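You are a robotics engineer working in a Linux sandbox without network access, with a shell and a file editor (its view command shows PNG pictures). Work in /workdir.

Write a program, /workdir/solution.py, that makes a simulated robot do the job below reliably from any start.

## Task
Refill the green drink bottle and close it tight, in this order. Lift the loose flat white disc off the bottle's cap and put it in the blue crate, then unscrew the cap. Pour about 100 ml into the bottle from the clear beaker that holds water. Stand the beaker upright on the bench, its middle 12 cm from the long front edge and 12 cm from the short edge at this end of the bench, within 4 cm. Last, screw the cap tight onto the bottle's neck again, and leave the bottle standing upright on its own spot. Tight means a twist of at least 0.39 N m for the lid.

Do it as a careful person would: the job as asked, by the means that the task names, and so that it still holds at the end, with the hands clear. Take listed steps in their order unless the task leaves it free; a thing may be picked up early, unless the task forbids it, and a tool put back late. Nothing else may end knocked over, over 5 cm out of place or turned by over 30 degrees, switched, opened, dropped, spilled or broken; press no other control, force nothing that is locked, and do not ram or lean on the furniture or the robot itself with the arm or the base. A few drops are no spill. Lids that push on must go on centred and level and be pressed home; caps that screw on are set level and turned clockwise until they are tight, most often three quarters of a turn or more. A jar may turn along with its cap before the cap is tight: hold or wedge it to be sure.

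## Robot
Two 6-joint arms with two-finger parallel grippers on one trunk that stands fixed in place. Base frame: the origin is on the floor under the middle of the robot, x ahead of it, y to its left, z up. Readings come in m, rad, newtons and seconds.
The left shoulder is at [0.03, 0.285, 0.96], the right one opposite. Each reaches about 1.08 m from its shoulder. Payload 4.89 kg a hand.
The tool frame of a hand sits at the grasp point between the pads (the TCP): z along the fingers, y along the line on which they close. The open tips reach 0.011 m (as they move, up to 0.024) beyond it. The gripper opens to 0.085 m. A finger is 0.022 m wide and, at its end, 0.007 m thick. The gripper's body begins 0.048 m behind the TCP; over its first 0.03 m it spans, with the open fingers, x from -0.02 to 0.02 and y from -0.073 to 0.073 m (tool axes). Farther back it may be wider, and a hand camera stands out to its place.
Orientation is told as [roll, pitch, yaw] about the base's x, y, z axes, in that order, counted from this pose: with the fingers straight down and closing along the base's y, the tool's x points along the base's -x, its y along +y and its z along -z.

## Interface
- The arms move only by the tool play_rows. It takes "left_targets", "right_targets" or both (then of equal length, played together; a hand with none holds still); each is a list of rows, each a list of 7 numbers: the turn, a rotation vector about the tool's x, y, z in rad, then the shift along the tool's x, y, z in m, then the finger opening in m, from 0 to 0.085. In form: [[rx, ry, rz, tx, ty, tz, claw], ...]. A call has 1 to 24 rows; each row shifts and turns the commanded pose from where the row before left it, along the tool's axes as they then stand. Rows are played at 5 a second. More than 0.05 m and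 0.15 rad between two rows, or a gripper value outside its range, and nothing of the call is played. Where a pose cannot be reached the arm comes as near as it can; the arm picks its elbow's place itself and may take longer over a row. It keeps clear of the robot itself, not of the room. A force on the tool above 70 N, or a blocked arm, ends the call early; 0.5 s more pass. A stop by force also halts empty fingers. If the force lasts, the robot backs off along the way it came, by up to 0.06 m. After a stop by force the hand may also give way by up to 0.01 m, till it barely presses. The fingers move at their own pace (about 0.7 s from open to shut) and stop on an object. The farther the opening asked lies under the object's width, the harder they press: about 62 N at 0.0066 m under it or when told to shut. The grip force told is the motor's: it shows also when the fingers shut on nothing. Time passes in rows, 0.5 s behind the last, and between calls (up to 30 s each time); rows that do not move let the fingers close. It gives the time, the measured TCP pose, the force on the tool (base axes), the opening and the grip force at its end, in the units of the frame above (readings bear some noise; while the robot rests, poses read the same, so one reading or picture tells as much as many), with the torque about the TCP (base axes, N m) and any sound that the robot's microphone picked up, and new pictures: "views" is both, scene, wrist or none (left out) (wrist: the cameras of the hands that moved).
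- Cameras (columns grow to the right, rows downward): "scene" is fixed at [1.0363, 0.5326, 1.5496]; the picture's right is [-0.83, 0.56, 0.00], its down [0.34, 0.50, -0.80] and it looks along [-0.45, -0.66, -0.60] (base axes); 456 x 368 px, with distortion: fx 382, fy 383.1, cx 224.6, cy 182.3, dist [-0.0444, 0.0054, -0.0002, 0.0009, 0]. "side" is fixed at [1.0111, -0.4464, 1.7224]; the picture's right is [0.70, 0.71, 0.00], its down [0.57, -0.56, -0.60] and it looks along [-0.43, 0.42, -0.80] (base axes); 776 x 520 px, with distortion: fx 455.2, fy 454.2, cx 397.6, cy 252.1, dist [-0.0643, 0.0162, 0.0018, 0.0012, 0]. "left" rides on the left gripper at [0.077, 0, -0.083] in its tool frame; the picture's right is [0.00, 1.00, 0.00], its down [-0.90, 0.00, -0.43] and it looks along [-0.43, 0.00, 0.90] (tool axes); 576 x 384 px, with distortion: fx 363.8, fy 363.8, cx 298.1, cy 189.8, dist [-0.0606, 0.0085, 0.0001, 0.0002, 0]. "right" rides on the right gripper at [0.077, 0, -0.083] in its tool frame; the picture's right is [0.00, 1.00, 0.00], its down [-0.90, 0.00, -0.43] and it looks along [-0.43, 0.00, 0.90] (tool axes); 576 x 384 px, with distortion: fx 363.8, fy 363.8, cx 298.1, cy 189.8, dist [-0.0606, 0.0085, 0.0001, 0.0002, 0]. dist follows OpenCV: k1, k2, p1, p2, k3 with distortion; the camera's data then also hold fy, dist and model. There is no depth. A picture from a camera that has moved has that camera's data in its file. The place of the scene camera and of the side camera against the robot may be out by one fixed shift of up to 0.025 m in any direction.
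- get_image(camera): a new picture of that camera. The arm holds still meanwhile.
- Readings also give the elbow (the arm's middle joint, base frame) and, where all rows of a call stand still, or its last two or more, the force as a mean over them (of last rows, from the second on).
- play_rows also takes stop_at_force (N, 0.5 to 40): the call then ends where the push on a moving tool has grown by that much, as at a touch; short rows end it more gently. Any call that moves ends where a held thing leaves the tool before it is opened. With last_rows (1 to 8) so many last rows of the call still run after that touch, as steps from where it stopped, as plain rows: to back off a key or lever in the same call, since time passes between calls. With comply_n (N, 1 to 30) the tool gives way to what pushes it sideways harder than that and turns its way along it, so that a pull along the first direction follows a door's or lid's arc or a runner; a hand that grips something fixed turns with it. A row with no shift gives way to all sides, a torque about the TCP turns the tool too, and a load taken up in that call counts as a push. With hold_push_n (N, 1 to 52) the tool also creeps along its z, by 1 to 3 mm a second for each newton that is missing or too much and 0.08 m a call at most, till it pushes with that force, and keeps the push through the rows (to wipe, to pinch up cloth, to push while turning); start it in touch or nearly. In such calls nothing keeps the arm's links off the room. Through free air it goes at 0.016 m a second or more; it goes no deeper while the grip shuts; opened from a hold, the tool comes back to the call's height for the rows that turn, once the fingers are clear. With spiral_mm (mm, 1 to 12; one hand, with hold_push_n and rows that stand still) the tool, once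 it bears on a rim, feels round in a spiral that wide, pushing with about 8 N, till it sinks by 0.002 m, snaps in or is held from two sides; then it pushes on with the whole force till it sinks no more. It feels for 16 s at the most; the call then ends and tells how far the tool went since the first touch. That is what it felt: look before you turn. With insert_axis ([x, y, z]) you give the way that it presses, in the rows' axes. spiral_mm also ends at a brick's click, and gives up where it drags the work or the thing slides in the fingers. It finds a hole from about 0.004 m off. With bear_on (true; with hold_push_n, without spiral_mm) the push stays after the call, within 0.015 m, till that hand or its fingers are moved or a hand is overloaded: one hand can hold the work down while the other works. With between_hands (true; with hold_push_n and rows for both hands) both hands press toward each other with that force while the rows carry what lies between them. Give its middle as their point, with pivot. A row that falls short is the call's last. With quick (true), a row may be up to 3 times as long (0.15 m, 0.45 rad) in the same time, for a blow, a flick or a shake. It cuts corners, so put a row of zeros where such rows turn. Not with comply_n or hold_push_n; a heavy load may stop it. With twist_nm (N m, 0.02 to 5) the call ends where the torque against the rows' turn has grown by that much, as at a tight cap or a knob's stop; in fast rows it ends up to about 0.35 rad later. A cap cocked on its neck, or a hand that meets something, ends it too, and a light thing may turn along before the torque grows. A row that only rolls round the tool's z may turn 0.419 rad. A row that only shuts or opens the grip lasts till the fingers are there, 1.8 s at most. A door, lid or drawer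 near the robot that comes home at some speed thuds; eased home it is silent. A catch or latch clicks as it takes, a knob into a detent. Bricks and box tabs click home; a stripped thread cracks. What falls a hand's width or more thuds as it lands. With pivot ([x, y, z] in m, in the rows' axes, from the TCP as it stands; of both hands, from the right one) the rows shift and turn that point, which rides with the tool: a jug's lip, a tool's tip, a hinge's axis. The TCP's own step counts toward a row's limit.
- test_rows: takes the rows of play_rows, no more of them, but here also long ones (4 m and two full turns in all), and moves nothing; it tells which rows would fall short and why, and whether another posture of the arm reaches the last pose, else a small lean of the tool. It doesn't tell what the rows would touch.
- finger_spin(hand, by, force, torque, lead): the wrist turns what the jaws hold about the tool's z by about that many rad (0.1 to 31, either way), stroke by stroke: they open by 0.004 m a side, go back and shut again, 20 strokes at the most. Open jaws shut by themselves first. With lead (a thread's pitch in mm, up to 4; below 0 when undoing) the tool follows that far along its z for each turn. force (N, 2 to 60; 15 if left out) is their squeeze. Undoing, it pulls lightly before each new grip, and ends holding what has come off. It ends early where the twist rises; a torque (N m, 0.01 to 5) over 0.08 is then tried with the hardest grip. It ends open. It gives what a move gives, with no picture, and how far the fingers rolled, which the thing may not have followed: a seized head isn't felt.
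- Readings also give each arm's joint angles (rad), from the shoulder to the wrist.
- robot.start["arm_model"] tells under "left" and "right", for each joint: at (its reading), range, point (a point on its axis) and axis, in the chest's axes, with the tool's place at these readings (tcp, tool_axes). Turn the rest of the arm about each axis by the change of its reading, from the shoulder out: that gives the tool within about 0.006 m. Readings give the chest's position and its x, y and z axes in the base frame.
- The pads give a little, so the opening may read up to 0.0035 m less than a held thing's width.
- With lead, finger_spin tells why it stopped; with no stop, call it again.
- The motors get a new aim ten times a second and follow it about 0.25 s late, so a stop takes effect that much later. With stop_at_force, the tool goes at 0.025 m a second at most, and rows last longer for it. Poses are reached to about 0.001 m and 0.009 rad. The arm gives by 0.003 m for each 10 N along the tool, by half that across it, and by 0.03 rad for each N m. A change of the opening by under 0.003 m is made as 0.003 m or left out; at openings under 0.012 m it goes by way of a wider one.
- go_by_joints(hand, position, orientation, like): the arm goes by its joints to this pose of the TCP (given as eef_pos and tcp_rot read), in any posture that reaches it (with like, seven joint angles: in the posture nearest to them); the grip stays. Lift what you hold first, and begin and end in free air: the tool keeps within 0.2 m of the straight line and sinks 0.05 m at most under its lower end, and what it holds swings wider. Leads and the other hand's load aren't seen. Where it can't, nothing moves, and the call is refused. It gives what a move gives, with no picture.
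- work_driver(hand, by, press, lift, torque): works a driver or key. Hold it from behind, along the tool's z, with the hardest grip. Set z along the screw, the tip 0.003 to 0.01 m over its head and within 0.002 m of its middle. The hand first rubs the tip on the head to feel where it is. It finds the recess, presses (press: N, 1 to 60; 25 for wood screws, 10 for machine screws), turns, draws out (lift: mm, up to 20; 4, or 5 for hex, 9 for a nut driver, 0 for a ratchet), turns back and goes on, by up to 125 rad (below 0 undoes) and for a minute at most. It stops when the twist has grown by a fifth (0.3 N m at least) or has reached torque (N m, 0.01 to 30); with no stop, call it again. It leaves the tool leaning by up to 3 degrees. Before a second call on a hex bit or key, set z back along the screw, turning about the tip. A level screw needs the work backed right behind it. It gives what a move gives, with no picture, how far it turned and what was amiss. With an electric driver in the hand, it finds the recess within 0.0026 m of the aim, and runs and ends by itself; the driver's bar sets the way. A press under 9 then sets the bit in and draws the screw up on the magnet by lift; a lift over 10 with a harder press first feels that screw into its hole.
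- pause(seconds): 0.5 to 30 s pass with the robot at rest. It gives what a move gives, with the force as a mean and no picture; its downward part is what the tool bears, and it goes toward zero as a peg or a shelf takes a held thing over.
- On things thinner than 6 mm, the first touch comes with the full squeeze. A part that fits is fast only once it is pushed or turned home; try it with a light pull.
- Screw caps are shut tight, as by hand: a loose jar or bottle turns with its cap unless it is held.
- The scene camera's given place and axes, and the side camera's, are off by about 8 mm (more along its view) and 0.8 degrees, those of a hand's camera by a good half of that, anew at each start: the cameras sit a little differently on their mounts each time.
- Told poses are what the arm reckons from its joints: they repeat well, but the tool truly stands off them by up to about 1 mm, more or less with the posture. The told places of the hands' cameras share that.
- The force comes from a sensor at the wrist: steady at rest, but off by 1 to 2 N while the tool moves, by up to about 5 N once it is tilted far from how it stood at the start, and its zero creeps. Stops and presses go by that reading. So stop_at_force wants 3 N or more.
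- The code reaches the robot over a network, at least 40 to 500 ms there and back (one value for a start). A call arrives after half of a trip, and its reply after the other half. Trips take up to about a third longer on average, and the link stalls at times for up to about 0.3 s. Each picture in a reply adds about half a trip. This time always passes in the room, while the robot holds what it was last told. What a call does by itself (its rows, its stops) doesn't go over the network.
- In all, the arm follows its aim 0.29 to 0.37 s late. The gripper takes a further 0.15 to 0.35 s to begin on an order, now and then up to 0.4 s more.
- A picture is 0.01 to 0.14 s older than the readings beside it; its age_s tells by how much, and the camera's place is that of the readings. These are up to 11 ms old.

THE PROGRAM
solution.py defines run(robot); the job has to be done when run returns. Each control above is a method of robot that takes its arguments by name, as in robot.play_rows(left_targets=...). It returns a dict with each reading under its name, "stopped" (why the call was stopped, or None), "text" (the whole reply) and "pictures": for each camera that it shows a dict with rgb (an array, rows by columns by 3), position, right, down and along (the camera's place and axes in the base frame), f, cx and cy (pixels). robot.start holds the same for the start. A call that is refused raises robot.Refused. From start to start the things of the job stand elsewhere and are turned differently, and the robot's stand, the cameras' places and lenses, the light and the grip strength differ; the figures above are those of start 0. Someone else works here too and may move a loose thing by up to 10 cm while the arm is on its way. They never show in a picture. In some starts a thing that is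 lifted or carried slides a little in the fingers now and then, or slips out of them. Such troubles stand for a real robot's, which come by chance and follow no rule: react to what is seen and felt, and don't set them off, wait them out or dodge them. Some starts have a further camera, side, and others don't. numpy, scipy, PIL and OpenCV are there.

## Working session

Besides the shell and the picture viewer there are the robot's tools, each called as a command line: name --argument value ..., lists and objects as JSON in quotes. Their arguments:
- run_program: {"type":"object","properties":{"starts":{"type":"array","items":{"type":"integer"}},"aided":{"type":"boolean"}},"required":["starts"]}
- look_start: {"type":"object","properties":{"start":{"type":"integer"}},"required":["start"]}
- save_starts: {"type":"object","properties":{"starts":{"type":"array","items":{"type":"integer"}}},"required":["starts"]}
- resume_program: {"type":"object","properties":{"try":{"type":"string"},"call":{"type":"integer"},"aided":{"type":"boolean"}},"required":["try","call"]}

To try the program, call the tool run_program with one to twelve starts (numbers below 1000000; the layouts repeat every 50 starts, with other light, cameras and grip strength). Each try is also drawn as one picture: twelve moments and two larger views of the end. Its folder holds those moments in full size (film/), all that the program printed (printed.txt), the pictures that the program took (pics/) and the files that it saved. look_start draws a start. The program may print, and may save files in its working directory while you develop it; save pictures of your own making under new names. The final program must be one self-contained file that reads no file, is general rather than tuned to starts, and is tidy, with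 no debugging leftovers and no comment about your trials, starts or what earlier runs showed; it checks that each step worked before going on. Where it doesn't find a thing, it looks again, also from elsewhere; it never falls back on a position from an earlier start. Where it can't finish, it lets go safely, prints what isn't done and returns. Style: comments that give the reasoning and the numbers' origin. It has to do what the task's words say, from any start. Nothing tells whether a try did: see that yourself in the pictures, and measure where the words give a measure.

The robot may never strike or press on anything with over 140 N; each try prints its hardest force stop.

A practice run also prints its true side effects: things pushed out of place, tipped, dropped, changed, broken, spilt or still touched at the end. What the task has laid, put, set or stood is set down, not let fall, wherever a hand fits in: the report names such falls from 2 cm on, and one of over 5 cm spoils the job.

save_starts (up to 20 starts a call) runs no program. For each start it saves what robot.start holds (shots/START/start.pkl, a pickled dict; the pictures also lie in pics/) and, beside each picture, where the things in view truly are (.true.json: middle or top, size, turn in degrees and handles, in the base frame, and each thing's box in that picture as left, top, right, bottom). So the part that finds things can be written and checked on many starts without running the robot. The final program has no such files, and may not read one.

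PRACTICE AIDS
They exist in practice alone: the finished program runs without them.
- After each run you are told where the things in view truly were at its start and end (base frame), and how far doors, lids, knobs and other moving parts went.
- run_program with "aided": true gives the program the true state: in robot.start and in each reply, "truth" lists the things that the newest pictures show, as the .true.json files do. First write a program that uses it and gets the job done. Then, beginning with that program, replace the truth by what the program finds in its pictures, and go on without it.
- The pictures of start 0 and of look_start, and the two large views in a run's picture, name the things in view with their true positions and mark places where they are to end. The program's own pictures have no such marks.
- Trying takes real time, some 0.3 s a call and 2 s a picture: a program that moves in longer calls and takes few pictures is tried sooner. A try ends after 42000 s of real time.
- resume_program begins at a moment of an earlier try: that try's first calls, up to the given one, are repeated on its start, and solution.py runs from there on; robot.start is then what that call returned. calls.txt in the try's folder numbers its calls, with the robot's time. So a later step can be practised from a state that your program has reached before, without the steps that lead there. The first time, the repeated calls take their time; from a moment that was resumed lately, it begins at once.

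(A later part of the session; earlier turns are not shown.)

```bash
cd /workdir && cat src/e_arm.py src/d_things.py
```

```text
# ---------------------------------------------------------------------------------------------
# Arms
# ---------------------------------------------------------------------------------------------

OPEN = 0.085


class Failure(Exception):
    """A step has failed for good."""


class Setback(Failure):
    """A thing has moved, slipped or not been seen; the step may be tried again."""


def aiming(target, yaw, dip, distance, camera_up=False):
    """The tool's pose at which its camera looks at target from this distance."""
    axes = tool_axes(yaw, dip, camera_up)
    return target - axes @ (CAMERA_AT + distance * CAMERA_AXES[:, 2]), axes


class Arm:
    def __init__(self, robot, hand):
        self.robot, self.hand, self.opening = robot, hand, OPEN
        self.read(robot.start)
        self.mount = find_mount(robot.start["pictures"][hand])
        self.load = None  # the name of what the hand holds
        self.held = None  # and its place in the tool frame
        self.setbacks = 0  # in the present step

    def read(self, reply):
        self.position = np.array(reply[self.hand + "_eef_pos"])
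        self.axes = Rotation.from_euler("xyz", reply[self.hand + "_tcp_rot"]).as_matrix() @ DOWNWARD
        self.gap = reply[self.hand + "_finger_gap"]
        self.roll = -reply[self.hand + "_joint angles"][-1]  # about the tool's z
        return reply

    def look(self):
        picture = self.robot.get_image(camera=self.hand)["pictures"][self.hand]
        if self.mount is None and self.opening == OPEN:
            self.mount = find_mount(picture)
        return hand_view(picture, self.mount or (CAMERA_AT, CAMERA_AXES), self.gap)

    def rows(self, poses):
        rows, (position, axes) = [], (self.position, self.axes)
        for next_position, next_axes in poses:
            rows.append([*turn_vector(axes.T @ next_axes).tolist(),
                         *((next_position - position) @ axes).tolist(), self.opening])
            position, axes = next_position, next_axes
        return rows

    def reaches(self, *poses):
        reply = self.robot.test_rows(**{self.hand + "_targets": self.rows(poses)})
        return "every row is in reach" in reply["text"]

    def play(self, rows, **options):
        """Plays rows; true if the touch or twist asked for in the options has ended them."""
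        reply = self.robot.play_rows(**{self.hand + "_targets": rows}, views="none", **options)
        reason = self.read(reply)["stopped"]
        if reason and "left the tool" in reason:
            load, self.load = self.load, None
            raise Setback(f"the {load} has slipped out of the fingers")
        if reason and not options:
            raise Setback(f"the {self.hand} arm was stopped: {reason}")
        return bool(reason)

    def move(self, position=None, axes=None, step=0.045, swing=0.14, **options):
        """A straight move with soft ends; step (m) and swing (rad) bound a row. True at a touch."""
        position = self.position if position is None else np.array(position, float)
        axes = self.axes if axes is None else axes

        def way(share=1):
            rotation = turn_vector(self.axes.T @ axes)
            if abs(self.roll + rotation[2]) > math.pi:  # the wrist's stop bars the short way round
                rotation *= 1 - 2 * math.pi / np.linalg.norm(rotation)
            shift, rotation = share * (position - self.position), share * rotation
            count = max(np.linalg.norm(shift) / step, np.linalg.norm(rotation) / swing, 1)
            return shift, rotation, math.ceil(count)

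        for calls_left in range(math.ceil(way()[2] / 18), 0, -1):
            shift, rotation, count = way(1 / calls_left)
            if count > 22:
                break
            shares = np.cumsum(np.convolve(np.ones(count), np.ones(min(count, 3))))
            poses = [(self.position + share * shift, self.axes @ turn(share * rotation))
                     for share in shares / shares[-1]]
            if self.play(self.rows(poses), **options):
                return True
        if np.linalg.norm(position - self.position) > 0.025:
            raise Setback(f"the {self.hand} arm can't reach {position.round(2)}")
        return False

    def place(self, position, axes, **pace):
        """A move, and a correction for what a loaded arm falls short by."""
        self.move(position, axes, **pace)
        if np.linalg.norm(position - self.position) > 0.0007:
            self.move(position, axes, **pace)

    def move_near(self, position, axes, **pace):
        """A move to a pose that may be too far; the arm then draws in by as much as it must."""
        goals = [position - draw * X for draw in (0, 0.02, 0.04, 0.08, 0.15)]
        self.move(next((goal for goal in goals if self.reaches((goal, axes))), goals[-1]), axes,
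                  **pace)

    def rise(self, height, step=0.03):
        if self.position[2] < height:
            self.move_near(at_height(self.position, height), self.axes, step=step)

    def feel(self, position, force=8):
        """A slow move that ends at a touch; true if there was one."""
        return self.move(position, step=0.005, stop_at_force=force)

    def grip(self, opening):
        self.opening = opening
        self.play(self.rows([(self.position, self.axes)] * 2))

    def take(self, load, foot, opening, widths):
        """Shuts on the upright thing at foot, and checks that the gap lies between the widths."""
        self.grip(opening)
        if not widths[0] < self.gap < widths[1]:
            raise Setback(f"the fingers have missed the {load}")
        self.load = load
        self.held = Place((foot - self.position) @ self.axes, Z @ self.axes)

    def release(self, opening):
        self.load = None
        self.grip(opening)

    def measure(self, shape, level):
        """Looks how the load sits in the fingers now; gives the view in which it was seen. A load
        that has slid far shows few of its edges; then two looks have to agree."""
        feet = []
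        for _ in range(4):
            view = self.look()
            place = find_held(view, shape, self.held, level)
            agrees = any(np.linalg.norm(place.foot - foot) < 0.003 for foot in feet)
            if place.found > (0.25 if agrees else 0.5):
                self.held = place
                return view
            feet.append(place.foot)
            self.move(self.position + 0.01 * Z, step=0.01)  # for another background
        raise Failure(f"the {self.load} isn't seen in the fingers")

    def settle(self, pose, shape, level, **pace):
        """Goes to pose(), which depends on how the load sits. A load may slide as it is carried,
        so it is measured there, until no more correction is needed."""
        for _ in range(5):
            self.place(*pose(), **pace)
            self.measure(shape, level)
            position, axes = pose()
            if (np.linalg.norm(position - self.position) < 0.002
                    and np.linalg.norm(turn_vector(self.axes.T @ axes)) < 0.02):
                return

    def load_at(self, level):
        """The point on the load's axis at this level above its foot."""
        return self.position + self.axes @ (self.held.foot + level * self.held.axis)

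    def carrying(self, level, point, axes, axis=Z):
        """The pose, close to axes, that brings the load's point at this level to point and sets
        the load's axis along axis."""
        now = axes @ self.held.axis
        axes = turn(unit(np.cross(now, axis) + 1e-12) * math.acos(min(now @ axis, 1))) @ axes
        return point - axes @ (self.held.foot + level * self.held.axis), axes


# ---------------------------------------------------------------------------------------------
# The things. Heights are above a thing's own foot; the sizes were measured in close pictures.
# ---------------------------------------------------------------------------------------------

BENCH = 0.78  # height of the bench top
BOTTLE_HEIGHT = 0.225
CAP_HEIGHT = 0.016
CAP_SEAT = 0.212  # the tight cap's lower edge on the bottle
CAP_TOP_LEVEL = CAP_SEAT + CAP_HEIGHT
BEAKER_HEIGHT = 0.122
CRATE_HALF = np.array([0.1125, 0.15])
CRATE_HEIGHT = 0.10

DISC = [Ring(0.011, 0.038, 0, 360, 44, -1), Ring(0.0107, 0.033, 110, 250, 16, 1),
        Ring(0.0109, 0.0333, -70, 70, 12, 1), Ring(0.004, 0.0073, 0, 360, 12, -1)]
BOTTLE = [Ring(0.1637, 0.030, -60, 60, 10, -1), Ring(0.1288, 0.0323, -65, 65, 14, 1),
          Ring(0.0905, 0.0323, -65, 65, 14, -1), Ring(0.047, 0.0325, -60, 60, 12, 1),
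          Wall(0.05, 0.032, 0.15, 0.032, 12), Wall(0.168, 0.0285, 0.196, 0.0187, 6)]
COVERED_BOTTLE = BOTTLE + [ring._replace(height=ring.height + CAP_TOP_LEVEL) for ring in DISC]
CAP = [Ring(0.0150, 0.0187, 80, 280, 28, 1), Ring(0.0155, 0.0184, -70, 70, 16),
       Ring(0.0, 0.0192, -60, 60, 16, 1)]
CAP_TOP = [Ring(0.0155, 0.0184, 0, 360, 48)]
BEAKER = [Ring(0.1205, 0.046, 0, 360, 60), Ring(0.004, 0.0403, -70, 70, 20, 1),
          Wall(0.008, 0.0406, 0.07, 0.042, 16, 1), Wall(0.07, 0.042, 0.11, 0.043, 8, 1)]
GLASS = [Ring(0.114, 0.0395, 0, 360, 48, -1), Ring(0.114, 0.036, 0, 360, 48, 1)]
# Seen from the hand that holds them. The grip squeezes the label's rings slightly out of round.
HELD_LABEL = [Ring(0.1595, 0.0283, -45, 50, 16, -1), Ring(0.148, 0.0298, -45, 45, 12),
              Ring(0.1679, 0.0257, 115, 245, 24), Ring(0.131, 0.0304, 160, 220, 8),
              Ring(0.0503, 0.0303, 150, 210, 14, -1), Ring(0.2074, 0.0177, -45, 35, 16, 1),
              Ring(0.2098, 0.0155, -30, 30, 10), Ring(0.1585, 0.0273, 135, 235, 12),
              Screen(0.05, 0.1595, 0.029)]
HELD_OPEN_BOTTLE = HELD_LABEL + [Ring(0.2099, 0.0173, 80, 280, 16),
                                 Ring(0.2111, 0.0136, 100, 260, 20),
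                                 Ring(0.2085, 0.0136, 120, 240, 16, -1)]
CAP_ON_BOTTLE = [Ring(0.2127, 0.0181, -30, 30, 12), Ring(0.2289, 0.019, -35, 45, 12, -1),
                 Ring(0.2131, 0.0187, 30, 75, 8), Ring(0.2131, 0.0187, -70, -25, 8),
                 Wall(0.216, 0.019, 0.226, 0.019, 8)]
HELD_SHUT_BOTTLE = HELD_LABEL + CAP_ON_BOTTLE + [Screen(0.207, CAP_TOP_LEVEL, 0.018)]
HELD_CAP = [Ring(0.0148, 0.0186, 120, 240, 24), Ring(0.0144, 0.0187, -50, 60, 14, -1),
            Ring(-0.0008, 0.0189, -65, 70, 28)]
HELD_BEAKER = [Ring(0.1206, 0.0457, 185, 250, 28, -1), Ring(0.1206, 0.0457, 250, 335, 24),
               Ring(0.1206, 0.0457, -25, 25, 20, -1), Ring(0.1219, 0.0438, -25, 20, 16, -1),
               Ring(0.0036, 0.0403, -70, 70, 20), Wall(0.008, 0.0406, 0.08, 0.0421, 20)]
WATER_RADIUS = 0.0395


def find_standing(view, shape, near, reach, least, taken=lambda feet: 0):
    """The foot of a round thing that stands upright within reach of near, at the same height and
    not on a place that is taken; None if less than the least share of its edges is seen."""
    level = np.mean([part.height for part in shape if isinstance(part, Ring)])
    middle = near + level * Z
    step = 4 * np.linalg.norm(middle - view.position) / view.focal[0]  # four pixels
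    place = find_round(view, shape, middle, [reach, reach, 0, 0, 0], [step, step, 0, 0, 0],
                       [1, 1, 1e-4, 1e-4, 1e-4], level=level,
                       doubt=lambda values: taken(near + values[:, :3]))
    return place.foot if place.found >= least else None


def find_corner(view):
    """The bench's corner: its front edge runs along -y from there, its short edge along +x."""
    middle = view.on_level(view.centre, BENCH)

    def edges(shift, lengths=(0.2, 0.3)):
        corner = middle + shift @ [X, Y]
        return joined([straight_edge(corner, corner - lengths[0] * Y, 40, -1),
                       straight_edge(corner + lengths[1] * X, corner, 40, -1)])

    def score(shifts, blur):
        # Both edges have to end at the corner.
        beyond = edges(shifts, (-0.1, -0.1))
        return (edge_score(view, edges(shifts), 0.25, blur)
                - 0.5 * edge_score(view, beyond._replace(signs=-beyond.signs), 0.25, blur))

    guess = search(score, [0.45, 0.45], [0.008, 0.008], blur=2)
    shift, found = fit(lambda shift: (view, edges(shift)), guess, [1, 1])
    corner = middle + shift @ [X, Y]
    in_sight = view.shows(view.project(corner + grid([0.02, 0.02, 0], [0.02, 0.02, 0]))).all()
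    return corner if found > 0.55 and in_sight else None


class Crate:
    """The crate's place. Its axes are so turned that the half without bags lies towards +y."""

    def __init__(self, x, y, yaw):
        self.middle, self.axes = np.array([x, y, BENCH]), turn(yaw * Z)

    def points(self, shares_x, shares_y, heights):
        local = [(x * CRATE_HALF[0], y * CRATE_HALF[1], z)
                 for x in shares_x for y in shares_y for z in heights]
        return self.middle + np.array(local) @ self.axes.T

    def corners(self):
        return self.points((-1, 1), (-1, 1), (0, CRATE_HEIGHT))

    def distance(self, points):
        """How far points lie outside the walls, on the level; below zero inside."""
        beyond = np.abs((points - self.middle) @ self.axes)[..., :2] - CRATE_HALF
        return np.linalg.norm(np.maximum(beyond, 0), axis=-1) + np.minimum(beyond.max(-1), 0)


def find_crate(view, before=None):
    """Fits the box's outline to that of the largest blue patch; None if they don't agree. Which
    half is free is told by its bare blue floor, or by how the crate was turned before."""
    red, green, blue = np.moveaxis(view.rgb + BLACK, -1, 0)
    is_blue = ((blue > 1.45 * red) & (blue > 1.3 * green)).astype(np.uint8)
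    patches = cv2.findContours(is_blue, cv2.RETR_EXTERNAL, cv2.CHAIN_APPROX_SIMPLE)[0]
    if not patches:
        return None
    hull = cv2.convexHull(max(patches, key=cv2.contourArea))
    seen = cv2.fillConvexPoly(np.zeros_like(is_blue), hull, 1)

    def mismatch(values):
        corners = view.project(Crate(*values).corners())
        drawn = cv2.fillConvexPoly(np.zeros_like(seen),
                                   cv2.convexHull((corners * 16).astype(np.int32)), 1, shift=4)
        return ((drawn != seen) * view.free).sum() / (seen * view.free).sum().clip(1)

    x, y, _ = view.on_level(hull[:, 0].mean(0), BENCH + CRATE_HEIGHT / 2)
    best = min((minimize(mismatch, [x, y, yaw], method="Nelder-Mead", options=dict(
        initial_simplex=[x, y, yaw] + np.vstack([np.zeros(3), np.diag([0.03, 0.03, 0.2])]),
        xatol=1e-3, fatol=1e-3)) for yaw in np.radians([0, 45, 90, 135])), key=lambda r: r.fun)
    both_ways = [Crate(*best.x), Crate(*best.x + [0, 0, math.pi])]
    rim = view.project(both_ways[0].points((-1, 0, 1), (-1, 0, 1), [CRATE_HEIGHT]))
    if best.fun > 0.12 or view.shows(rim).mean() < 0.4:
        return None
    if before is not None:
        return max(both_ways, key=lambda crate: crate.axes[:, 1] @ before.axes[:, 1])
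    halves = [view.project(crate.points(np.linspace(-0.6, 0.6, 5), (0.2, 0.4, 0.6), [0.08]))
              for crate in both_ways]
    if min(view.shows(half).mean() for half in halves) < 0.5:
        return None
    blueness = [sample(blue / red, half)[view.shows(half)].mean() for half in halves]
    return both_ways[np.argmax(blueness)]


def find_water(view, beaker):
    """The water's depth in the upright beaker, by the far edge of its surface; or None. The
    surface may be brighter or darker than what lies behind it, but it is always less red."""
    edge = [Ring(0, WATER_RADIUS, 100, 260, 40, 1)]
    place = find_round(view.redness(), edge, beaker.foot + 0.06 * beaker.axis, [0, 0, 0.04, 0, 0],
                       [0, 0, 0.001, 0, 0], [1e-4, 1e-4, 1, 1e-4, 1e-4], full=0.06)
    return (place.foot - beaker.foot) @ beaker.axis if place.found > 0.55 else None


def cap_lift(view, bottle, least):
    """How far the cap stands above its tight place on the held bottle; None if less than the
    least share of its edges is seen. The bare neck can feign about half of them."""
    cap = find_round(view.in_tool, CAP_ON_BOTTLE, bottle.foot + 0.226 * bottle.axis,
                     [0, 0, 0.006, 0, 0], [0, 0, 0.001, 0, 0], [5e-4, 5e-4, 1, 1e-3, 1e-3],
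                     held_axes(bottle), level=0.22)
    return (cap.foot - bottle.foot) @ bottle.axis if cap.found > least else None


def held_axes(place):
    """Axes for a held thing: square to the closing line, nearly along it, and its own axis."""
    across = unit(np.cross(Y, place.axis))
    return np.column_stack([across, np.cross(place.axis, across), place.axis])


def find_held(view, shape, expected, level):
    """Where a thing gripped at this level sits in the tool frame. It can slide and swivel
    between the pads, but hardly move along the line on which they close."""
    spread = [0.01, 0.0015, 0.01, 0.15, 0.02]
    return find_round(view.in_tool, shape, expected.foot + level * expected.axis,
                      [0.014, 0, 0.012, 0.27, 0], [0.002, 0.002, 0.002, 0.03, 0.02], spread,
                      held_axes(expected), level,
                      doubt=lambda values: 0.06 * np.linalg.norm(values / spread, axis=-1))
```

```bash
cd /workdir && cat src/a_geometry.py src/b_edges.py src/c_camera.py; cat dev/hooks.py dev/exp_faults.py dev/check.py
```

```text
"""Refills the green drink bottle from the beaker and closes it tight.

The right hand lays the disc in the crate and then holds the bottle in front of the robot. The left
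hand unscrews the cap and lays it on the bench, pours, stands the beaker at its goal and screws the
cap on again. All things are found with the hand cameras, and each load is measured in the fingers
before it is used. Lengths are in m, in the base frame unless the tool frame is named.
"""
import copy
import math
from collections import namedtuple

import cv2
import numpy as np
from scipy.optimize import least_squares, minimize
from scipy.spatial.transform import Rotation

X, Y, Z = np.eye(3)
DOWNWARD = np.diag([-1.0, 1.0, -1.0])  # the tool's axes at roll = pitch = yaw = 0


def turn(vector):
    return cv2.Rodrigues(np.asarray(vector, float))[0]


def turn_vector(axes):
    return Rotation.from_matrix(axes).as_rotvec()


def unit(vector):
    return vector / np.linalg.norm(vector, axis=-1, keepdims=True)


def heading(degrees):
    return np.array([math.cos(math.radians(degrees)), math.sin(math.radians(degrees)), 0.0])


def bearing(vector):
    return math.degrees(math.atan2(vector[1], vector[0]))


def at_height(point, height):
    return np.array([point[0], point[1], height])


def tool_axes(yaw, dip, camera_up=False):
    """Fingers along the heading yaw, dip degrees under the level, closing sideways."""
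    along = heading(yaw) * math.cos(math.radians(dip)) - Z * math.sin(math.radians(dip))
    across = heading(yaw - 90 if camera_up else yaw + 90)
    return np.column_stack([np.cross(across, along), across, along])


# ---------------------------------------------------------------------------------------------
# Pictures. Everything is found the same way: the known edges of a thing are projected into the
# picture, tried at many places (search), and then drawn onto the edges seen there (fit).
# ---------------------------------------------------------------------------------------------

BLACK, WHITE = 12, 248  # grey values beyond these are mostly grain, or burnt out
CLEAR_SLOPE = 0.04  # an edge is clear where the brightness changes by this share in a pixel
EDGE_NOISE = 0.4  # pixels


class View:
    """A picture with the lens and the pose of its camera (axes: right, down, along)."""

    def __init__(self, picture, position, axes):
        self.position, self.axes = position, axes
        self.focal = np.array([picture["f"], picture.get("fy", picture["f"])])
        self.centre = np.array([picture["cx"], picture["cy"]])
        self.distortion = np.array(picture.get("dist", np.zeros(5)), float)
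        self.rgb = cv2.GaussianBlur(np.asarray(picture["rgb"], np.float32), (0, 0), 0.6)
        self.blurred_slopes = {}
        self.free = np.ones(self.rgb.shape[:2], np.float32)  # 0 where something is in the way
        self.burnt_out = cv2.erode(np.float32(self.rgb.min(-1) > WHITE), np.ones((3, 3)))

    def placed(self, position, axes):
        """The same picture from another pose."""
        view = copy.copy(self)
        view.position, view.axes = position, axes
        return view

    def redness(self):
        """The same view in greys that tell the tint alone: the redder, the brighter."""
        red, green, blue = np.moveaxis(self.rgb + BLACK, -1, 0)
        view = copy.copy(self)
        view.rgb, view.blurred_slopes = np.dstack([100 * red * red / (green * blue)] * 3), {}
        return view

    def slopes(self, blur):
        """Slopes along columns and rows, scaled so that a step is as strong at any blur. They
        are taken of the logarithm, where an edge is as strong in dim light as in bright light."""
        if blur not in self.blurred_slopes:
            image = cv2.GaussianBlur(np.log(self.rgb + BLACK), (0, 0), blur)
            scale = math.hypot(blur, 1) / math.hypot(1, 1) / 8
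            self.blurred_slopes[blur] = [cv2.Sobel(image, -1, k, 1 - k) * scale for k in (1, 0)]
        return self.blurred_slopes[blur]

    def project(self, points):
        local = (points - self.position) @ self.axes
        flat = np.clip(local[..., :2] / np.maximum(local[..., 2:], 1e-3), -1.5, 1.5)
        x, y = flat[..., 0], flat[..., 1]
        k1, k2, p1, p2, k3 = self.distortion
        r2 = x * x + y * y
        gain = 1 + r2 * (k1 + r2 * (k2 + r2 * k3))
        bent = np.stack([x * gain + 2 * p1 * x * y + p2 * (r2 + 2 * x * x),
                         y * gain + 2 * p2 * x * y + p1 * (r2 + 2 * y * y)], -1)
        return bent * self.focal + self.centre

    def on_level(self, pixel, height):
        """Roughly where a pixel's line of sight meets a level."""
        ray = self.axes @ np.append((pixel - self.centre) / self.focal, 1)
        return self.position + ray * (height - self.position[2]) / ray[2]

    def hide(self, corners):
        """Leaves out of all searches what lies behind the convex body with these corners."""
        cv2.fillConvexPoly(self.free, cv2.convexHull(self.project(corners).astype(np.int32)), 0)
        return self

    def shows(self, pixels):
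        size = np.array(self.rgb.shape[1::-1])
        inside = np.all((pixels >= 3) & (pixels <= size - 4), -1)
        return inside & (sample(self.free, pixels) > 0.5)

    def trace(self, edges):
        """The pixels of edges, and unit steps across them, to their right in the picture."""
        pixels = self.project(edges.points)
        along = unit(self.project(edges.points + 1e-4 * edges.tangents) - pixels + 1e-12)
        return pixels, np.stack([-along[..., 1], along[..., 0]], -1)


def sample(image, pixels):
    grid = pixels.astype(np.float32).reshape(len(pixels), -1, 2)
    values = cv2.remap(image, grid, None, cv2.INTER_LINEAR, borderMode=cv2.BORDER_REPLICATE)
    return values.reshape(pixels.shape[:-1] + image.shape[2:])


# Points on a thing's edges, with their tangents. A sign is 1 where the picture is brighter to the
# edge's right, -1 where it is darker there, and 0 where that depends on the background. A point
# is exposed unless the thing itself hides it.
Edges = namedtuple("Edges", "points tangents signs exposed", defaults=(True,))


def joined(parts):
    points, tangents, signs, _ = zip(*parts)
    return Edges(np.concatenate(points, -2), np.concatenate(tangents, -2), np.concatenate(signs))


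def straight_edge(start, end, count, sign=0):
    points = np.linspace(start, end, count, axis=-2)
    tangents = np.broadcast_to(unit(end - start)[..., None, :], points.shape)
    return Edges(points, tangents, np.full(count, sign))


def contrast(slopes, signs):
    """How well slopes across edges, in three colours, agree with the edges' signs."""
    return np.where(signs == 0, np.sqrt((slopes ** 2).mean(-1)), signs * slopes.mean(-1))


def edge_score(view, edges, full, blur=1):
    """The share of the edges, 0 to 1, that the picture bears out; a slope of full counts as 1."""
    pixels, across = view.trace(edges)
    by_column, by_row = (sample(image, pixels) for image in view.slopes(blur))
    cos, sin = across[..., :1].astype(np.float32), across[..., 1:].astype(np.float32)
    crossing, running = by_column * cos + by_row * sin, by_row * cos - by_column * sin
    # A true edge adds up over neighbouring points and has no slope along itself; clutter has.
    crossing = (crossing[..., :-2, :] + crossing[..., 1:-1, :] + crossing[..., 2:, :]) / 3
    votes = contrast(crossing, edges.signs[1:-1]) - contrast(running[..., 1:-1, :], 0)
    votes = np.clip(votes / full, -0.5, 1)
    shown = (view.shows(pixels) & edges.exposed)[..., 1:-1]
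    return (votes * shown).sum(-1) / np.maximum(shown.sum(-1), 0.6 * shown.shape[-1])


def grid(reaches, steps):
    """All combinations of values within the reaches about zero, one to a row."""
    values = [step * np.arange(-round(reach / step), round(reach / step) + 1) if step else [0.0]
              for reach, step in zip(reaches, steps)]
    return np.stack(np.meshgrid(*values, indexing="ij"), -1).reshape(-1, len(values))


def search(score, reaches, steps, blur, keep=20):
    """The values within the reaches that score(values, blur) rates best. A coarse grid is tried
    on the picture blurred by so many pixels, then ever finer ones round the best so far."""
    candidates, steps = grid(reaches, steps), np.array(steps, float)
    while True:
        scores = np.concatenate([score(candidates[k:k + 1000], max(blur, 1))
                                 for k in range(0, len(candidates), 1000)])
        best = candidates[np.argsort(-scores)[:keep]]
        if blur < 1:
            return best[0]
        blur, steps = blur / 2, steps / 2
        candidates = np.unique((best[:, None] + grid(steps, steps)).reshape(-1, len(steps))
                               .round(9), axis=0)


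def nearest_edges(view, edges, reach):
    """For each point, the strongest edge within reach pixels: its pixel, direction and weight."""
    pixels, across = view.trace(edges)
    along = np.stack([across[:, 1], -across[:, 0]], -1)
    steps = np.arange(-reach - 1.5, reach + 1.51, 0.5)
    profile = np.mean([sample(view.rgb, (pixels + k * along)[:, None]
                              + steps[:, None] * across[:, None]) for k in range(-2, 3)], 0)
    slopes = (profile[:, 4:] - profile[:, :-4]) / (profile.mean(1, keepdims=True) + BLACK) / 2
    strength, steps = contrast(slopes, edges.signs[:, None]), steps[2:-2]
    before, peak, after = strength[:, :-2], strength[:, 1:-1], strength[:, 2:]
    is_peak = (peak >= before) & (peak >= after) & (peak > 0)
    best = np.argmax(is_peak * peak * np.exp(-0.5 * (steps[1:-1] / reach) ** 2), 1)
    before, peak, after, is_peak = (a[np.arange(len(best)), best]
                                    for a in (before, peak, after, is_peak))
    bend = np.minimum(before - 2 * peak + after, -1e-9)
    offsets = steps[best + 1] + 0.25 * (before - after) / bend  # the top of a parabola
    weights = np.clip(peak / CLEAR_SLOPE, 0, 1) * is_peak * view.shows(pixels) * edges.exposed
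    return pixels + (offsets * is_peak)[:, None] * across, across, weights


def fit(model, guess, spread, reaches=(3, 2, 1.5)):
    """Fits the values that model(values), a view and edges, depends on. They keep within about
    spread of zero. Gives them and the share of the shown edges that were found."""
    values, spread = np.array(guess, float), np.array(spread, float)
    for reach in reaches:
        found, across, weights = nearest_edges(*model(values), reach)

        def misses(values):
            view, edges = model(values)
            return ((view.project(edges.points) - found) * across).sum(1)

        values = least_squares(
            lambda v: np.r_[misses(v) * weights / EDGE_NOISE, v / spread],
            values, loss="soft_l1", x_scale=spread).x
    view, edges = model(values)
    pixels = view.project(edges.points)
    shown = view.shows(pixels) & edges.exposed & (sample(view.burnt_out, pixels) < 0.5)
    hits = shown & (np.abs(misses(values)) < 1) & (weights > 0.2)
    return values, hits.sum() / max(shown.sum(), 0.5 * len(shown))


# A round thing is told by rings about its axis and by the outlines of its walls. A ring's arc
# is counted in degrees from the side that faces the camera. Sign 1: brighter outside. A screen
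# is an opaque part of a clear thing.
Ring = namedtuple("Ring", "height radius start end count sign", defaults=(0, 360, 48, 0))
Wall = namedtuple("Wall", "low low_radius high high_radius count sign", defaults=(12, 0))
Screen = namedtuple("Screen", "low high radius")


def behind(screen, points, origin, axis, eye):
    """Whether the screen's near wall lies between points and the eye, 1 cm or more before them."""
    sight = unit(eye - points)
    height, rise = ((points - origin) * axis).sum(-1), (sight * axis).sum(-1)
    # The line of sight leaves the screen's tube where a * way ** 2 + 2 * b * way + c is zero.
    a = 1 - rise ** 2 + 1e-9
    b = ((points - origin) * sight).sum(-1) - height * rise
    c = ((points - origin) ** 2).sum(-1) - height ** 2 - screen.radius ** 2
    way = (np.sqrt(np.maximum(b * b - a * c, 0)) - b) / a
    level = height + way * rise
    return (b * b > a * c) & (way > 0.01) & (screen.low < level) & (level < screen.high)


def round_edges(shape, origin, axis, eye):
    """The edges of a round thing as seen from eye; origin and axis may hold many poses."""
    origin, axis = (a[..., None, :] for a in np.broadcast_arrays(origin, axis))
    eye_height = ((eye - origin) * axis).sum(-1, keepdims=True)
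    towards = eye - origin - eye_height * axis + 1e-9
    eye_distance = np.linalg.norm(towards, axis=-1, keepdims=True)
    front = towards / eye_distance
    side = np.cross(axis, front)
    parts = []
    for part in shape:
        if isinstance(part, Ring):
            angles = np.radians(np.linspace(part.start, part.end, part.count, False))[:, None]
            spokes = np.cos(angles) * front + np.sin(angles) * side
            parts.append(Edges(origin + part.height * axis + part.radius * spokes,
                               np.cross(axis, spokes), np.full(part.count, part.sign)))
        elif isinstance(part, Wall):  # its outline is where the line of sight grazes it
            flare = (part.high_radius - part.low_radius) / (part.high - part.low)
            cos = np.clip((part.low_radius + flare * (eye_height - part.low)) / eye_distance, -1, 1)
            for way in (1, -1):
                spoke = cos * front + way * np.sqrt(1 - cos ** 2) * side
                ends = [(origin + height * axis + radius * spoke)[..., 0, :] for height, radius
                        in ((part.low, part.low_radius), (part.high, part.high_radius))]
                parts.append(straight_edge(*ends[::way], part.count, part.sign))
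    edges = joined(parts)
    hidden = [behind(part, edges.points, origin, axis, eye)
              for part in shape if isinstance(part, Screen)]
    return edges._replace(exposed=~np.any(hidden, 0))


# Where a round thing is: the middle of its foot, its axis, and the share of its edges found.
Place = namedtuple("Place", "foot axis found", defaults=(Z, 0))


def find_round(view, shape, origin, reaches, steps, spread, axes=np.eye(3), level=0, full=0.04,
               doubt=lambda values: 0):
    """Looks for a round thing whose axis runs near the third of the axes and passes origin, level
    above its foot. Reaches, steps and spread hold five values each: the shifts along the axes,
    and the leans towards the first two. Unlikely values lose doubt(values) of their score."""
    def posed(values):
        axis = unit(axes[:, 2] + values[..., 3:] @ axes[:, :2].T)
        return origin + values[..., :3] @ axes.T - level * axis, axis

    def edges(values):
        return round_edges(shape, *posed(values), view.position)

    def score(values, blur):
        return edge_score(view, edges(values), full, blur) - doubt(values)

    step_in_pixels = max(steps[:3]) * view.focal[0] / np.linalg.norm(origin - view.position)
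    guess = search(score, reaches, steps, 2 ** round(math.log2(step_in_pixels / 2.5)))
    values, found = fit(lambda values: (view, edges(values)), guess, spread)
    return Place(*posed(values), found)


# ---------------------------------------------------------------------------------------------
# Hand cameras. A camera sits some millimetres off its told place, more than a cap on a neck
# allows. It always sees its own fingers, though, so its true place is taken from them.
# ---------------------------------------------------------------------------------------------

CAMERA_AT = np.array([0.0769, 0, -0.0835])  # as told, in the tool frame
CAMERA_AXES = turn(Y * -math.asin(0.4302)) @ np.column_stack([Y, -X, Z])
CAMERA_SPREAD = [0.004] * 3 + [0.005] * 3  # m and rad, by the robot's description
# Edges of the fully open finger on the +y side (mm, tool frame): from, to, points, sign.
FINGER_EDGES = [((11.4, 45.1, 7.3), (11.4, 48.6, 7.3), 6, -1),
                ((11.8, 48.7, 6.8), (11.8, 48.7, -0.2), 8, -1),
                ((-6.0, 42.8, 11.0), (7.0, 42.8, 11.0), 10, -1),
                ((-9.9, 42.3, -17.0), (-9.9, 42.3, 2.8), 14, -1),
                ((11.9, 48.8, -4.0), (11.9, 48.8, -24.4), 10, 1),
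                ((12.0, 43.8, -24.4), (12.0, 43.8, 4.8), 14, 1),
                ((11.6, 48.6, -26.9), (11.6, 45.1, -26.9), 6, 1)]


def find_mount(picture):
    """The camera's true place and axes in the tool frame, from a picture of the open fingers."""
    told = View(picture, CAMERA_AT, CAMERA_AXES)
    fingers = joined([straight_edge(np.multiply(start, scale), np.multiply(end, scale), count,
                                    sign * way)
                      for way in (1, -1) for scale in [np.array([1, way, 1]) / 1000]
                      for start, end, count, sign in FINGER_EDGES])
    shift = search(lambda shifts, blur: edge_score(
        told, fingers._replace(points=fingers.points - shifts[:, None]), 0.1, blur),
        [0.014, 0.012, 0.02], [0.002, 0.002, 0.002], blur=2)

    def mount(error):
        return CAMERA_AT + error[:3], turn(error[3:]) @ CAMERA_AXES

    error, found = fit(lambda error: (told.placed(*mount(error)), fingers),
                       np.r_[shift, 0, 0, 0], CAMERA_SPREAD, reaches=(4, 2.5, 1.5))
    return mount(error) if found > 0.7 else None


def hand_view(picture, mount, gap):
    """A hand camera's picture as a view in the base frame, and (in_tool) in the tool frame."""
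    view = View(picture, *mount)
    tip = 0.024 - 0.013 * (gap / 0.085) ** 2  # the tips swing forward as they close
    inner = gap / 2 - 0.001
    for way in (1, -1):
        pad = [(x, y, z) for x in (-0.012, 0.013) for y in (inner, inner + 0.009)
               for z in (tip + 0.001, tip - 0.04)]
        links = [(x, y, z) for x in (-0.012, 0.016) for y, z in (
            (inner + 0.004, tip - 0.022), (inner + 0.018, tip - 0.04), (inner + 0.04, -0.05),
            (0.012 + 0.3 * inner, -0.05), (inner, tip - 0.04))]
        for part in (pad, links):
            view.hide(np.array(part) * [1, way, 1])
    told_axes = np.column_stack([picture["right"], picture["down"], picture["along"]])
    axes = Rotation.from_matrix(told_axes @ CAMERA_AXES.T).as_matrix()
    tcp = np.array(picture["position"]) - axes @ CAMERA_AT
    in_base = view.placed(tcp + axes @ mount[0], axes @ mount[1])
    in_base.in_tool = view
    return in_base


# ---- development hooks
import pickle,os,traceback,sys
np.set_printoptions(precision=1,suppress=True,linewidth=200)
LOG=[]; LINES=[]; CLOCK=[0]
def say(*a): LINES.append(f'{CLOCK[0]:6.1f} '+' '.join(str(x) for x in a))
print=say
def _things(r): 
    t=r.get('truth'); return [] if t is None else t['things'] if isinstance(t,dict) else t
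def _who():
    f=sys._getframe(2); n=[]
    while f:
        if isinstance(f.f_locals.get('self'),Job) and f.f_code.co_name not in('work','with_left','with_right'): n.append(f.f_code.co_name)
        f=f.f_back
    return '/'.join(n[::-1])
NAMES={'disc':('plastic lid',.074,.0055),'bottle':('drink bottle',.064,.1125),'cap':('lid',.038,.008),'beaker':('beaker',.092,.061)}
def _true(key):
    n,s,dz=NAMES[key]
    for t in LOG[-1]['truth']:
        if t['name']==n and abs(t['size'][0]-s)<.003: return t,dz
    return None,dz
class Spy:
    def __init__(s,robot): s._r=robot; s.start=robot.start; s.Refused=robot.Refused
    def __getattr__(s,k):
        def call(**kw):
            r=getattr(s._r,k)(**kw)
            if 'clock' in r: CLOCK[0]=r['clock']
            h='right' if 'right_targets' in kw or kw.get('hand')=='right' else 'left'
            if r.get('stopped') or 'hold_push_n' in kw or k=='finger_spin': say('  ',_who(),k,{a:b for a,b in kw.items() if 'targets' not in a and a!='views'},str(r.get('stopped'))[:60],'p',np.array(r[h+'_eef_pos'])*1000,'F',r[h+'_ft_force'],'M',r[h+'_moment'][2],r.get('fingers rolled',''))
            for l in r.get('text','').split('\n'):
                if 'sound' in l or 'heard' in l or 'spiral' in l: say('   SOUND',l[:150])
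            if k=='get_image': LOG.append(dict(tag=_who(),cam=kw['camera'],pic=r['pictures'][kw['camera']],truth=_things(r),clock=CLOCK[0]))
            return r
        return call
_look=Arm.look
def look(s):
    v=_look(s); LOG[-1].update(p=s.position,R=s.axes,gap=s.gap,hand=s.hand,held=s.held and tuple(s.held),load=s.load); return v
Arm.look=look
_measure=Arm.measure
def measure(s,shape,level):
    old=s.held; ok=_measure(s,shape,level); t,dz=_true(s.load)
    say('   held',LOG[-1]['tag'],s.load,round(s.held.found,2),'moved',(s.held.foot+level*s.held.axis-old.foot-level*old.axis)*1000,np.degrees(s.held.axis-old.axis),*(('err',(s.load_at(dz)-t['centre'])*1000,'tilt',round(math.degrees(math.acos(min(1,(s.axes@s.held.axis)[2]))),1),t['tilt']) if t else ())); return ok
Arm.measure=measure
_fs=find_standing
def find_standing(view,shape,near,reach,least,**k):
    r=_fs(view,shape,near,reach,least,**k); nm=[k for k,v in globals().items() if v is shape and k.isupper()][0]
    key={'DISC':'disc','COVERED_BOTTLE':'bottle','BOTTLE':'bottle','LABEL':'bottle','CAP':'cap','CAP_TOP':'cap','BEAKER':'beaker'}.get(nm); t,dz=_true(key) if key else (None,0)
    say('   find',LOG[-1]['tag'],nm,None if r is None else (r+dz*Z-t['centre'])*1000 if t else r*1000,round(FOUND[0],2)); return r
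FOUND=[0]; _fr=find_round
def find_round(*a,**k):
    p=_fr(*a,**k); FOUND[0]=p.found; return p
STROKES=0
class Done(Exception): pass
_stroke=Job.stroke
def stroke(s,mouth,amount):
    _stroke(s,mouth,amount); say('STROKE of',round(amount),'water',round(s.water),'onset',round(tilt_for(s.water),1))
    s.right.look()
Job.stroke=stroke
_pour=Job.pour
def pour(s):
    _pour(s); say('POURED gone',round(s.full-s.water))
    if STROKES:
        s.left.move(s.left.position+0.15*Z); s.right.move(s.right.position+[0,0,0.01]); s.robot.get_image(camera='scene'); raise Done()
Job.pour=pour
_cl=cap_lift
def cap_lift(*a):
    r=_cl(*a); say('   cap_lift',r and round(r*1000,1)); return r
_fc=find_crate
def find_crate(*a):
    r=_fc(*a); t=[t for t in LOG[-1]['truth'] if t['name']=='sample crate']
    say('   crate',LOG[-1]['tag'],r and ((r.middle-t[0]['centre'])[:2]*1000 if t else r.middle*1000),r and round(bearing(r.axes[:,0])),t and t[0]['yaw']); return r
_fk=find_corner
def find_corner(*a):
    r=_fk(*a); say('   corner',None if r is None else r*1000); return r
def exp_id():
    for i in range(100):
        try: os.mkdir(f'/tmp/expids/{i}'); return i
        except FileExistsError: pass
_run=run
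def run(robot):
    import builtins
    if EXP: k=exp_id(); globals().update(EXP[k%len(EXP)]); say('EXP',k,EXP[k%len(EXP)])
    for c,p in robot.start['pictures'].items(): LOG.append(dict(tag='start',cam=c,pic=p,truth=_things(robot.start),gap=.085))
    try: _run(Spy(robot))
    except Done: pass
    except Exception: say('CRASH',traceback.format_exc())
    pickle.dump(LOG,open('log.pkl','wb')); open('log.txt','w').write('\n'.join(LINES)+'\n')
    builtins.print('\n'.join(l[:200] for l in LINES if not l[7:].startswith('  ')))
EXP=[dict(FAULT='loose'),dict(FAULT='stop'),dict(FAULT='moved'),dict(FAULT='drop')]
FAULT=None; ONCE=set()
def once(k):
    if k in ONCE: return False
    ONCE.add(k); say('INJECT',k); return True
_cl2=cap_lift
def cap_lift(*a):
    r=_cl2(*a)
    if FAULT=='loose' and sys._getframe(1).f_code.co_name=='close_bottle' and once('loose'): return 0.003
    return r
_sd=set_down
def set_down(arm,foot,*a):
    if FAULT=='loose' and arm.load=='bottle' and once('beside'): foot=foot+[-0.01,0.03,0]
    return _sd(arm,foot,*a)
_st2=Job.stroke
def stroke(s,*a):
    if FAULT=='stop' and once('stop'): raise Failure('injected')
    return _st2(s,*a)
Job.stroke=stroke
_ci=close_in
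def close_in(name,arm,shape,foot,*a,**k):
    if FAULT=='moved' and once(name): foot=foot+{'disc':[-.03,-.07,0],'bottle':[-.02,.06,0],'beaker':[-.05,.06,0],'cap':[.03,.04,0]}[name]
    return _ci(name,arm,shape,foot,*a,**k)
_settle=Arm.settle
def settle(s,pose,*a,**k):
    if FAULT=='drop' and s.load=='cap' and once('drop'):
        p,ax=pose(); s.move(p+[0,0,0.03],ax); s.release(0.055); raise Setback('the cap has slipped out of the fingers')
    return _settle(s,pose,*a,**k)
Arm.settle=settle
# python3 dev/check.py 034 : ml gone from the beaker (from the run's own pictures) and the bottle at the end
exec(open('/workdir/dev/v.py').read()); exec(open('/workdir/dev/plain.py').read())
def pinch_axes(side): return turn(np.cross(Z, heading(side)) * math.radians(6)) @ tool_axes(side + 90, 90)
A=pinch_axes(0); EXPECT=Place(-(0.0412*X+(BEAKER_HEIGHT-0.006)*Z)@A,Z@A)
ims=[]
for d in sorted(sum([glob.glob(f'/workdir/runs/{a}*') for a in sys.argv[1:]],[])):
    r=os.path.basename(d); names=lambda h: sorted(os.path.basename(f)[:-4] for f in glob.glob(f'{d}/pics/*_{h}.png'))
    ml=[]
    for n in names('left')[1:]:
        j=json.load(open(f'{d}/pics/{n}.json')); R=np.column_stack([j['right'],j['down'],j['along']])@CAMERA_AXES.T; p=np.array(j['position'])-R@CAMERA_AT
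        if not(0.7<math.degrees(math.acos(min(1,-R[2,2])))<16 and p[2]<0.945): continue
        v=pview(r,n,0.006); h=find_held(v,HELD_BEAKER,EXPECT,0.11)
        if h.found<0.5: continue
        w=find_water(v,Place(p+R@h.foot,R@h.axis))
        if w is not None: ml.append(round(1e6*math.pi*WATER_RADIUS**2*(w-0.004)))
    n=names('right')[-1]; v=pview(r,n,.085); f=find_standing(v,BOTTLE,at_height(v.position,BENCH)+0.2*heading(35),0.1,0.6)
    print(r,'beaker ml',ml,'gone',ml and ml[0]-ml[-1],'| printed:',open(f'{d}/printed.txt').read().strip().replace('\n',' / ')[:300],flush=True)
    if f is not None:
        im=draw(v,None,scale=2,gamma=0.7)
        for a in (-75,75):
            e=round_edges([Ring(0.039,0.036,a,a+1,1)],f,Z,v.position); cv2.circle(im,tuple((v.project(e.points)[0]*2).astype(int)),3,(0,0,255),-1)
        c=(v.project(f+0.11*Z)*2).astype(int); im=cv2.copyMakeBorder(im,400,400,400,400,0)[c[1]+400-380:c[1]+400+240,c[0]+400-120:c[0]+400+120]
        im=cv2.resize(im,(180,465)); cv2.putText(im,r[9:],(3,16),0,.6,(0,255,255),2); ims.append(im)
if ims:
    k=7 if len(ims)<8 else 6; ims+=[ims[0]*0]*(-len(ims)%k); cv2.imwrite('/tmp/ends.png',np.vstack([np.hstack(ims[i:i+k]) for i in range(0,len(ims),k)]))
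```

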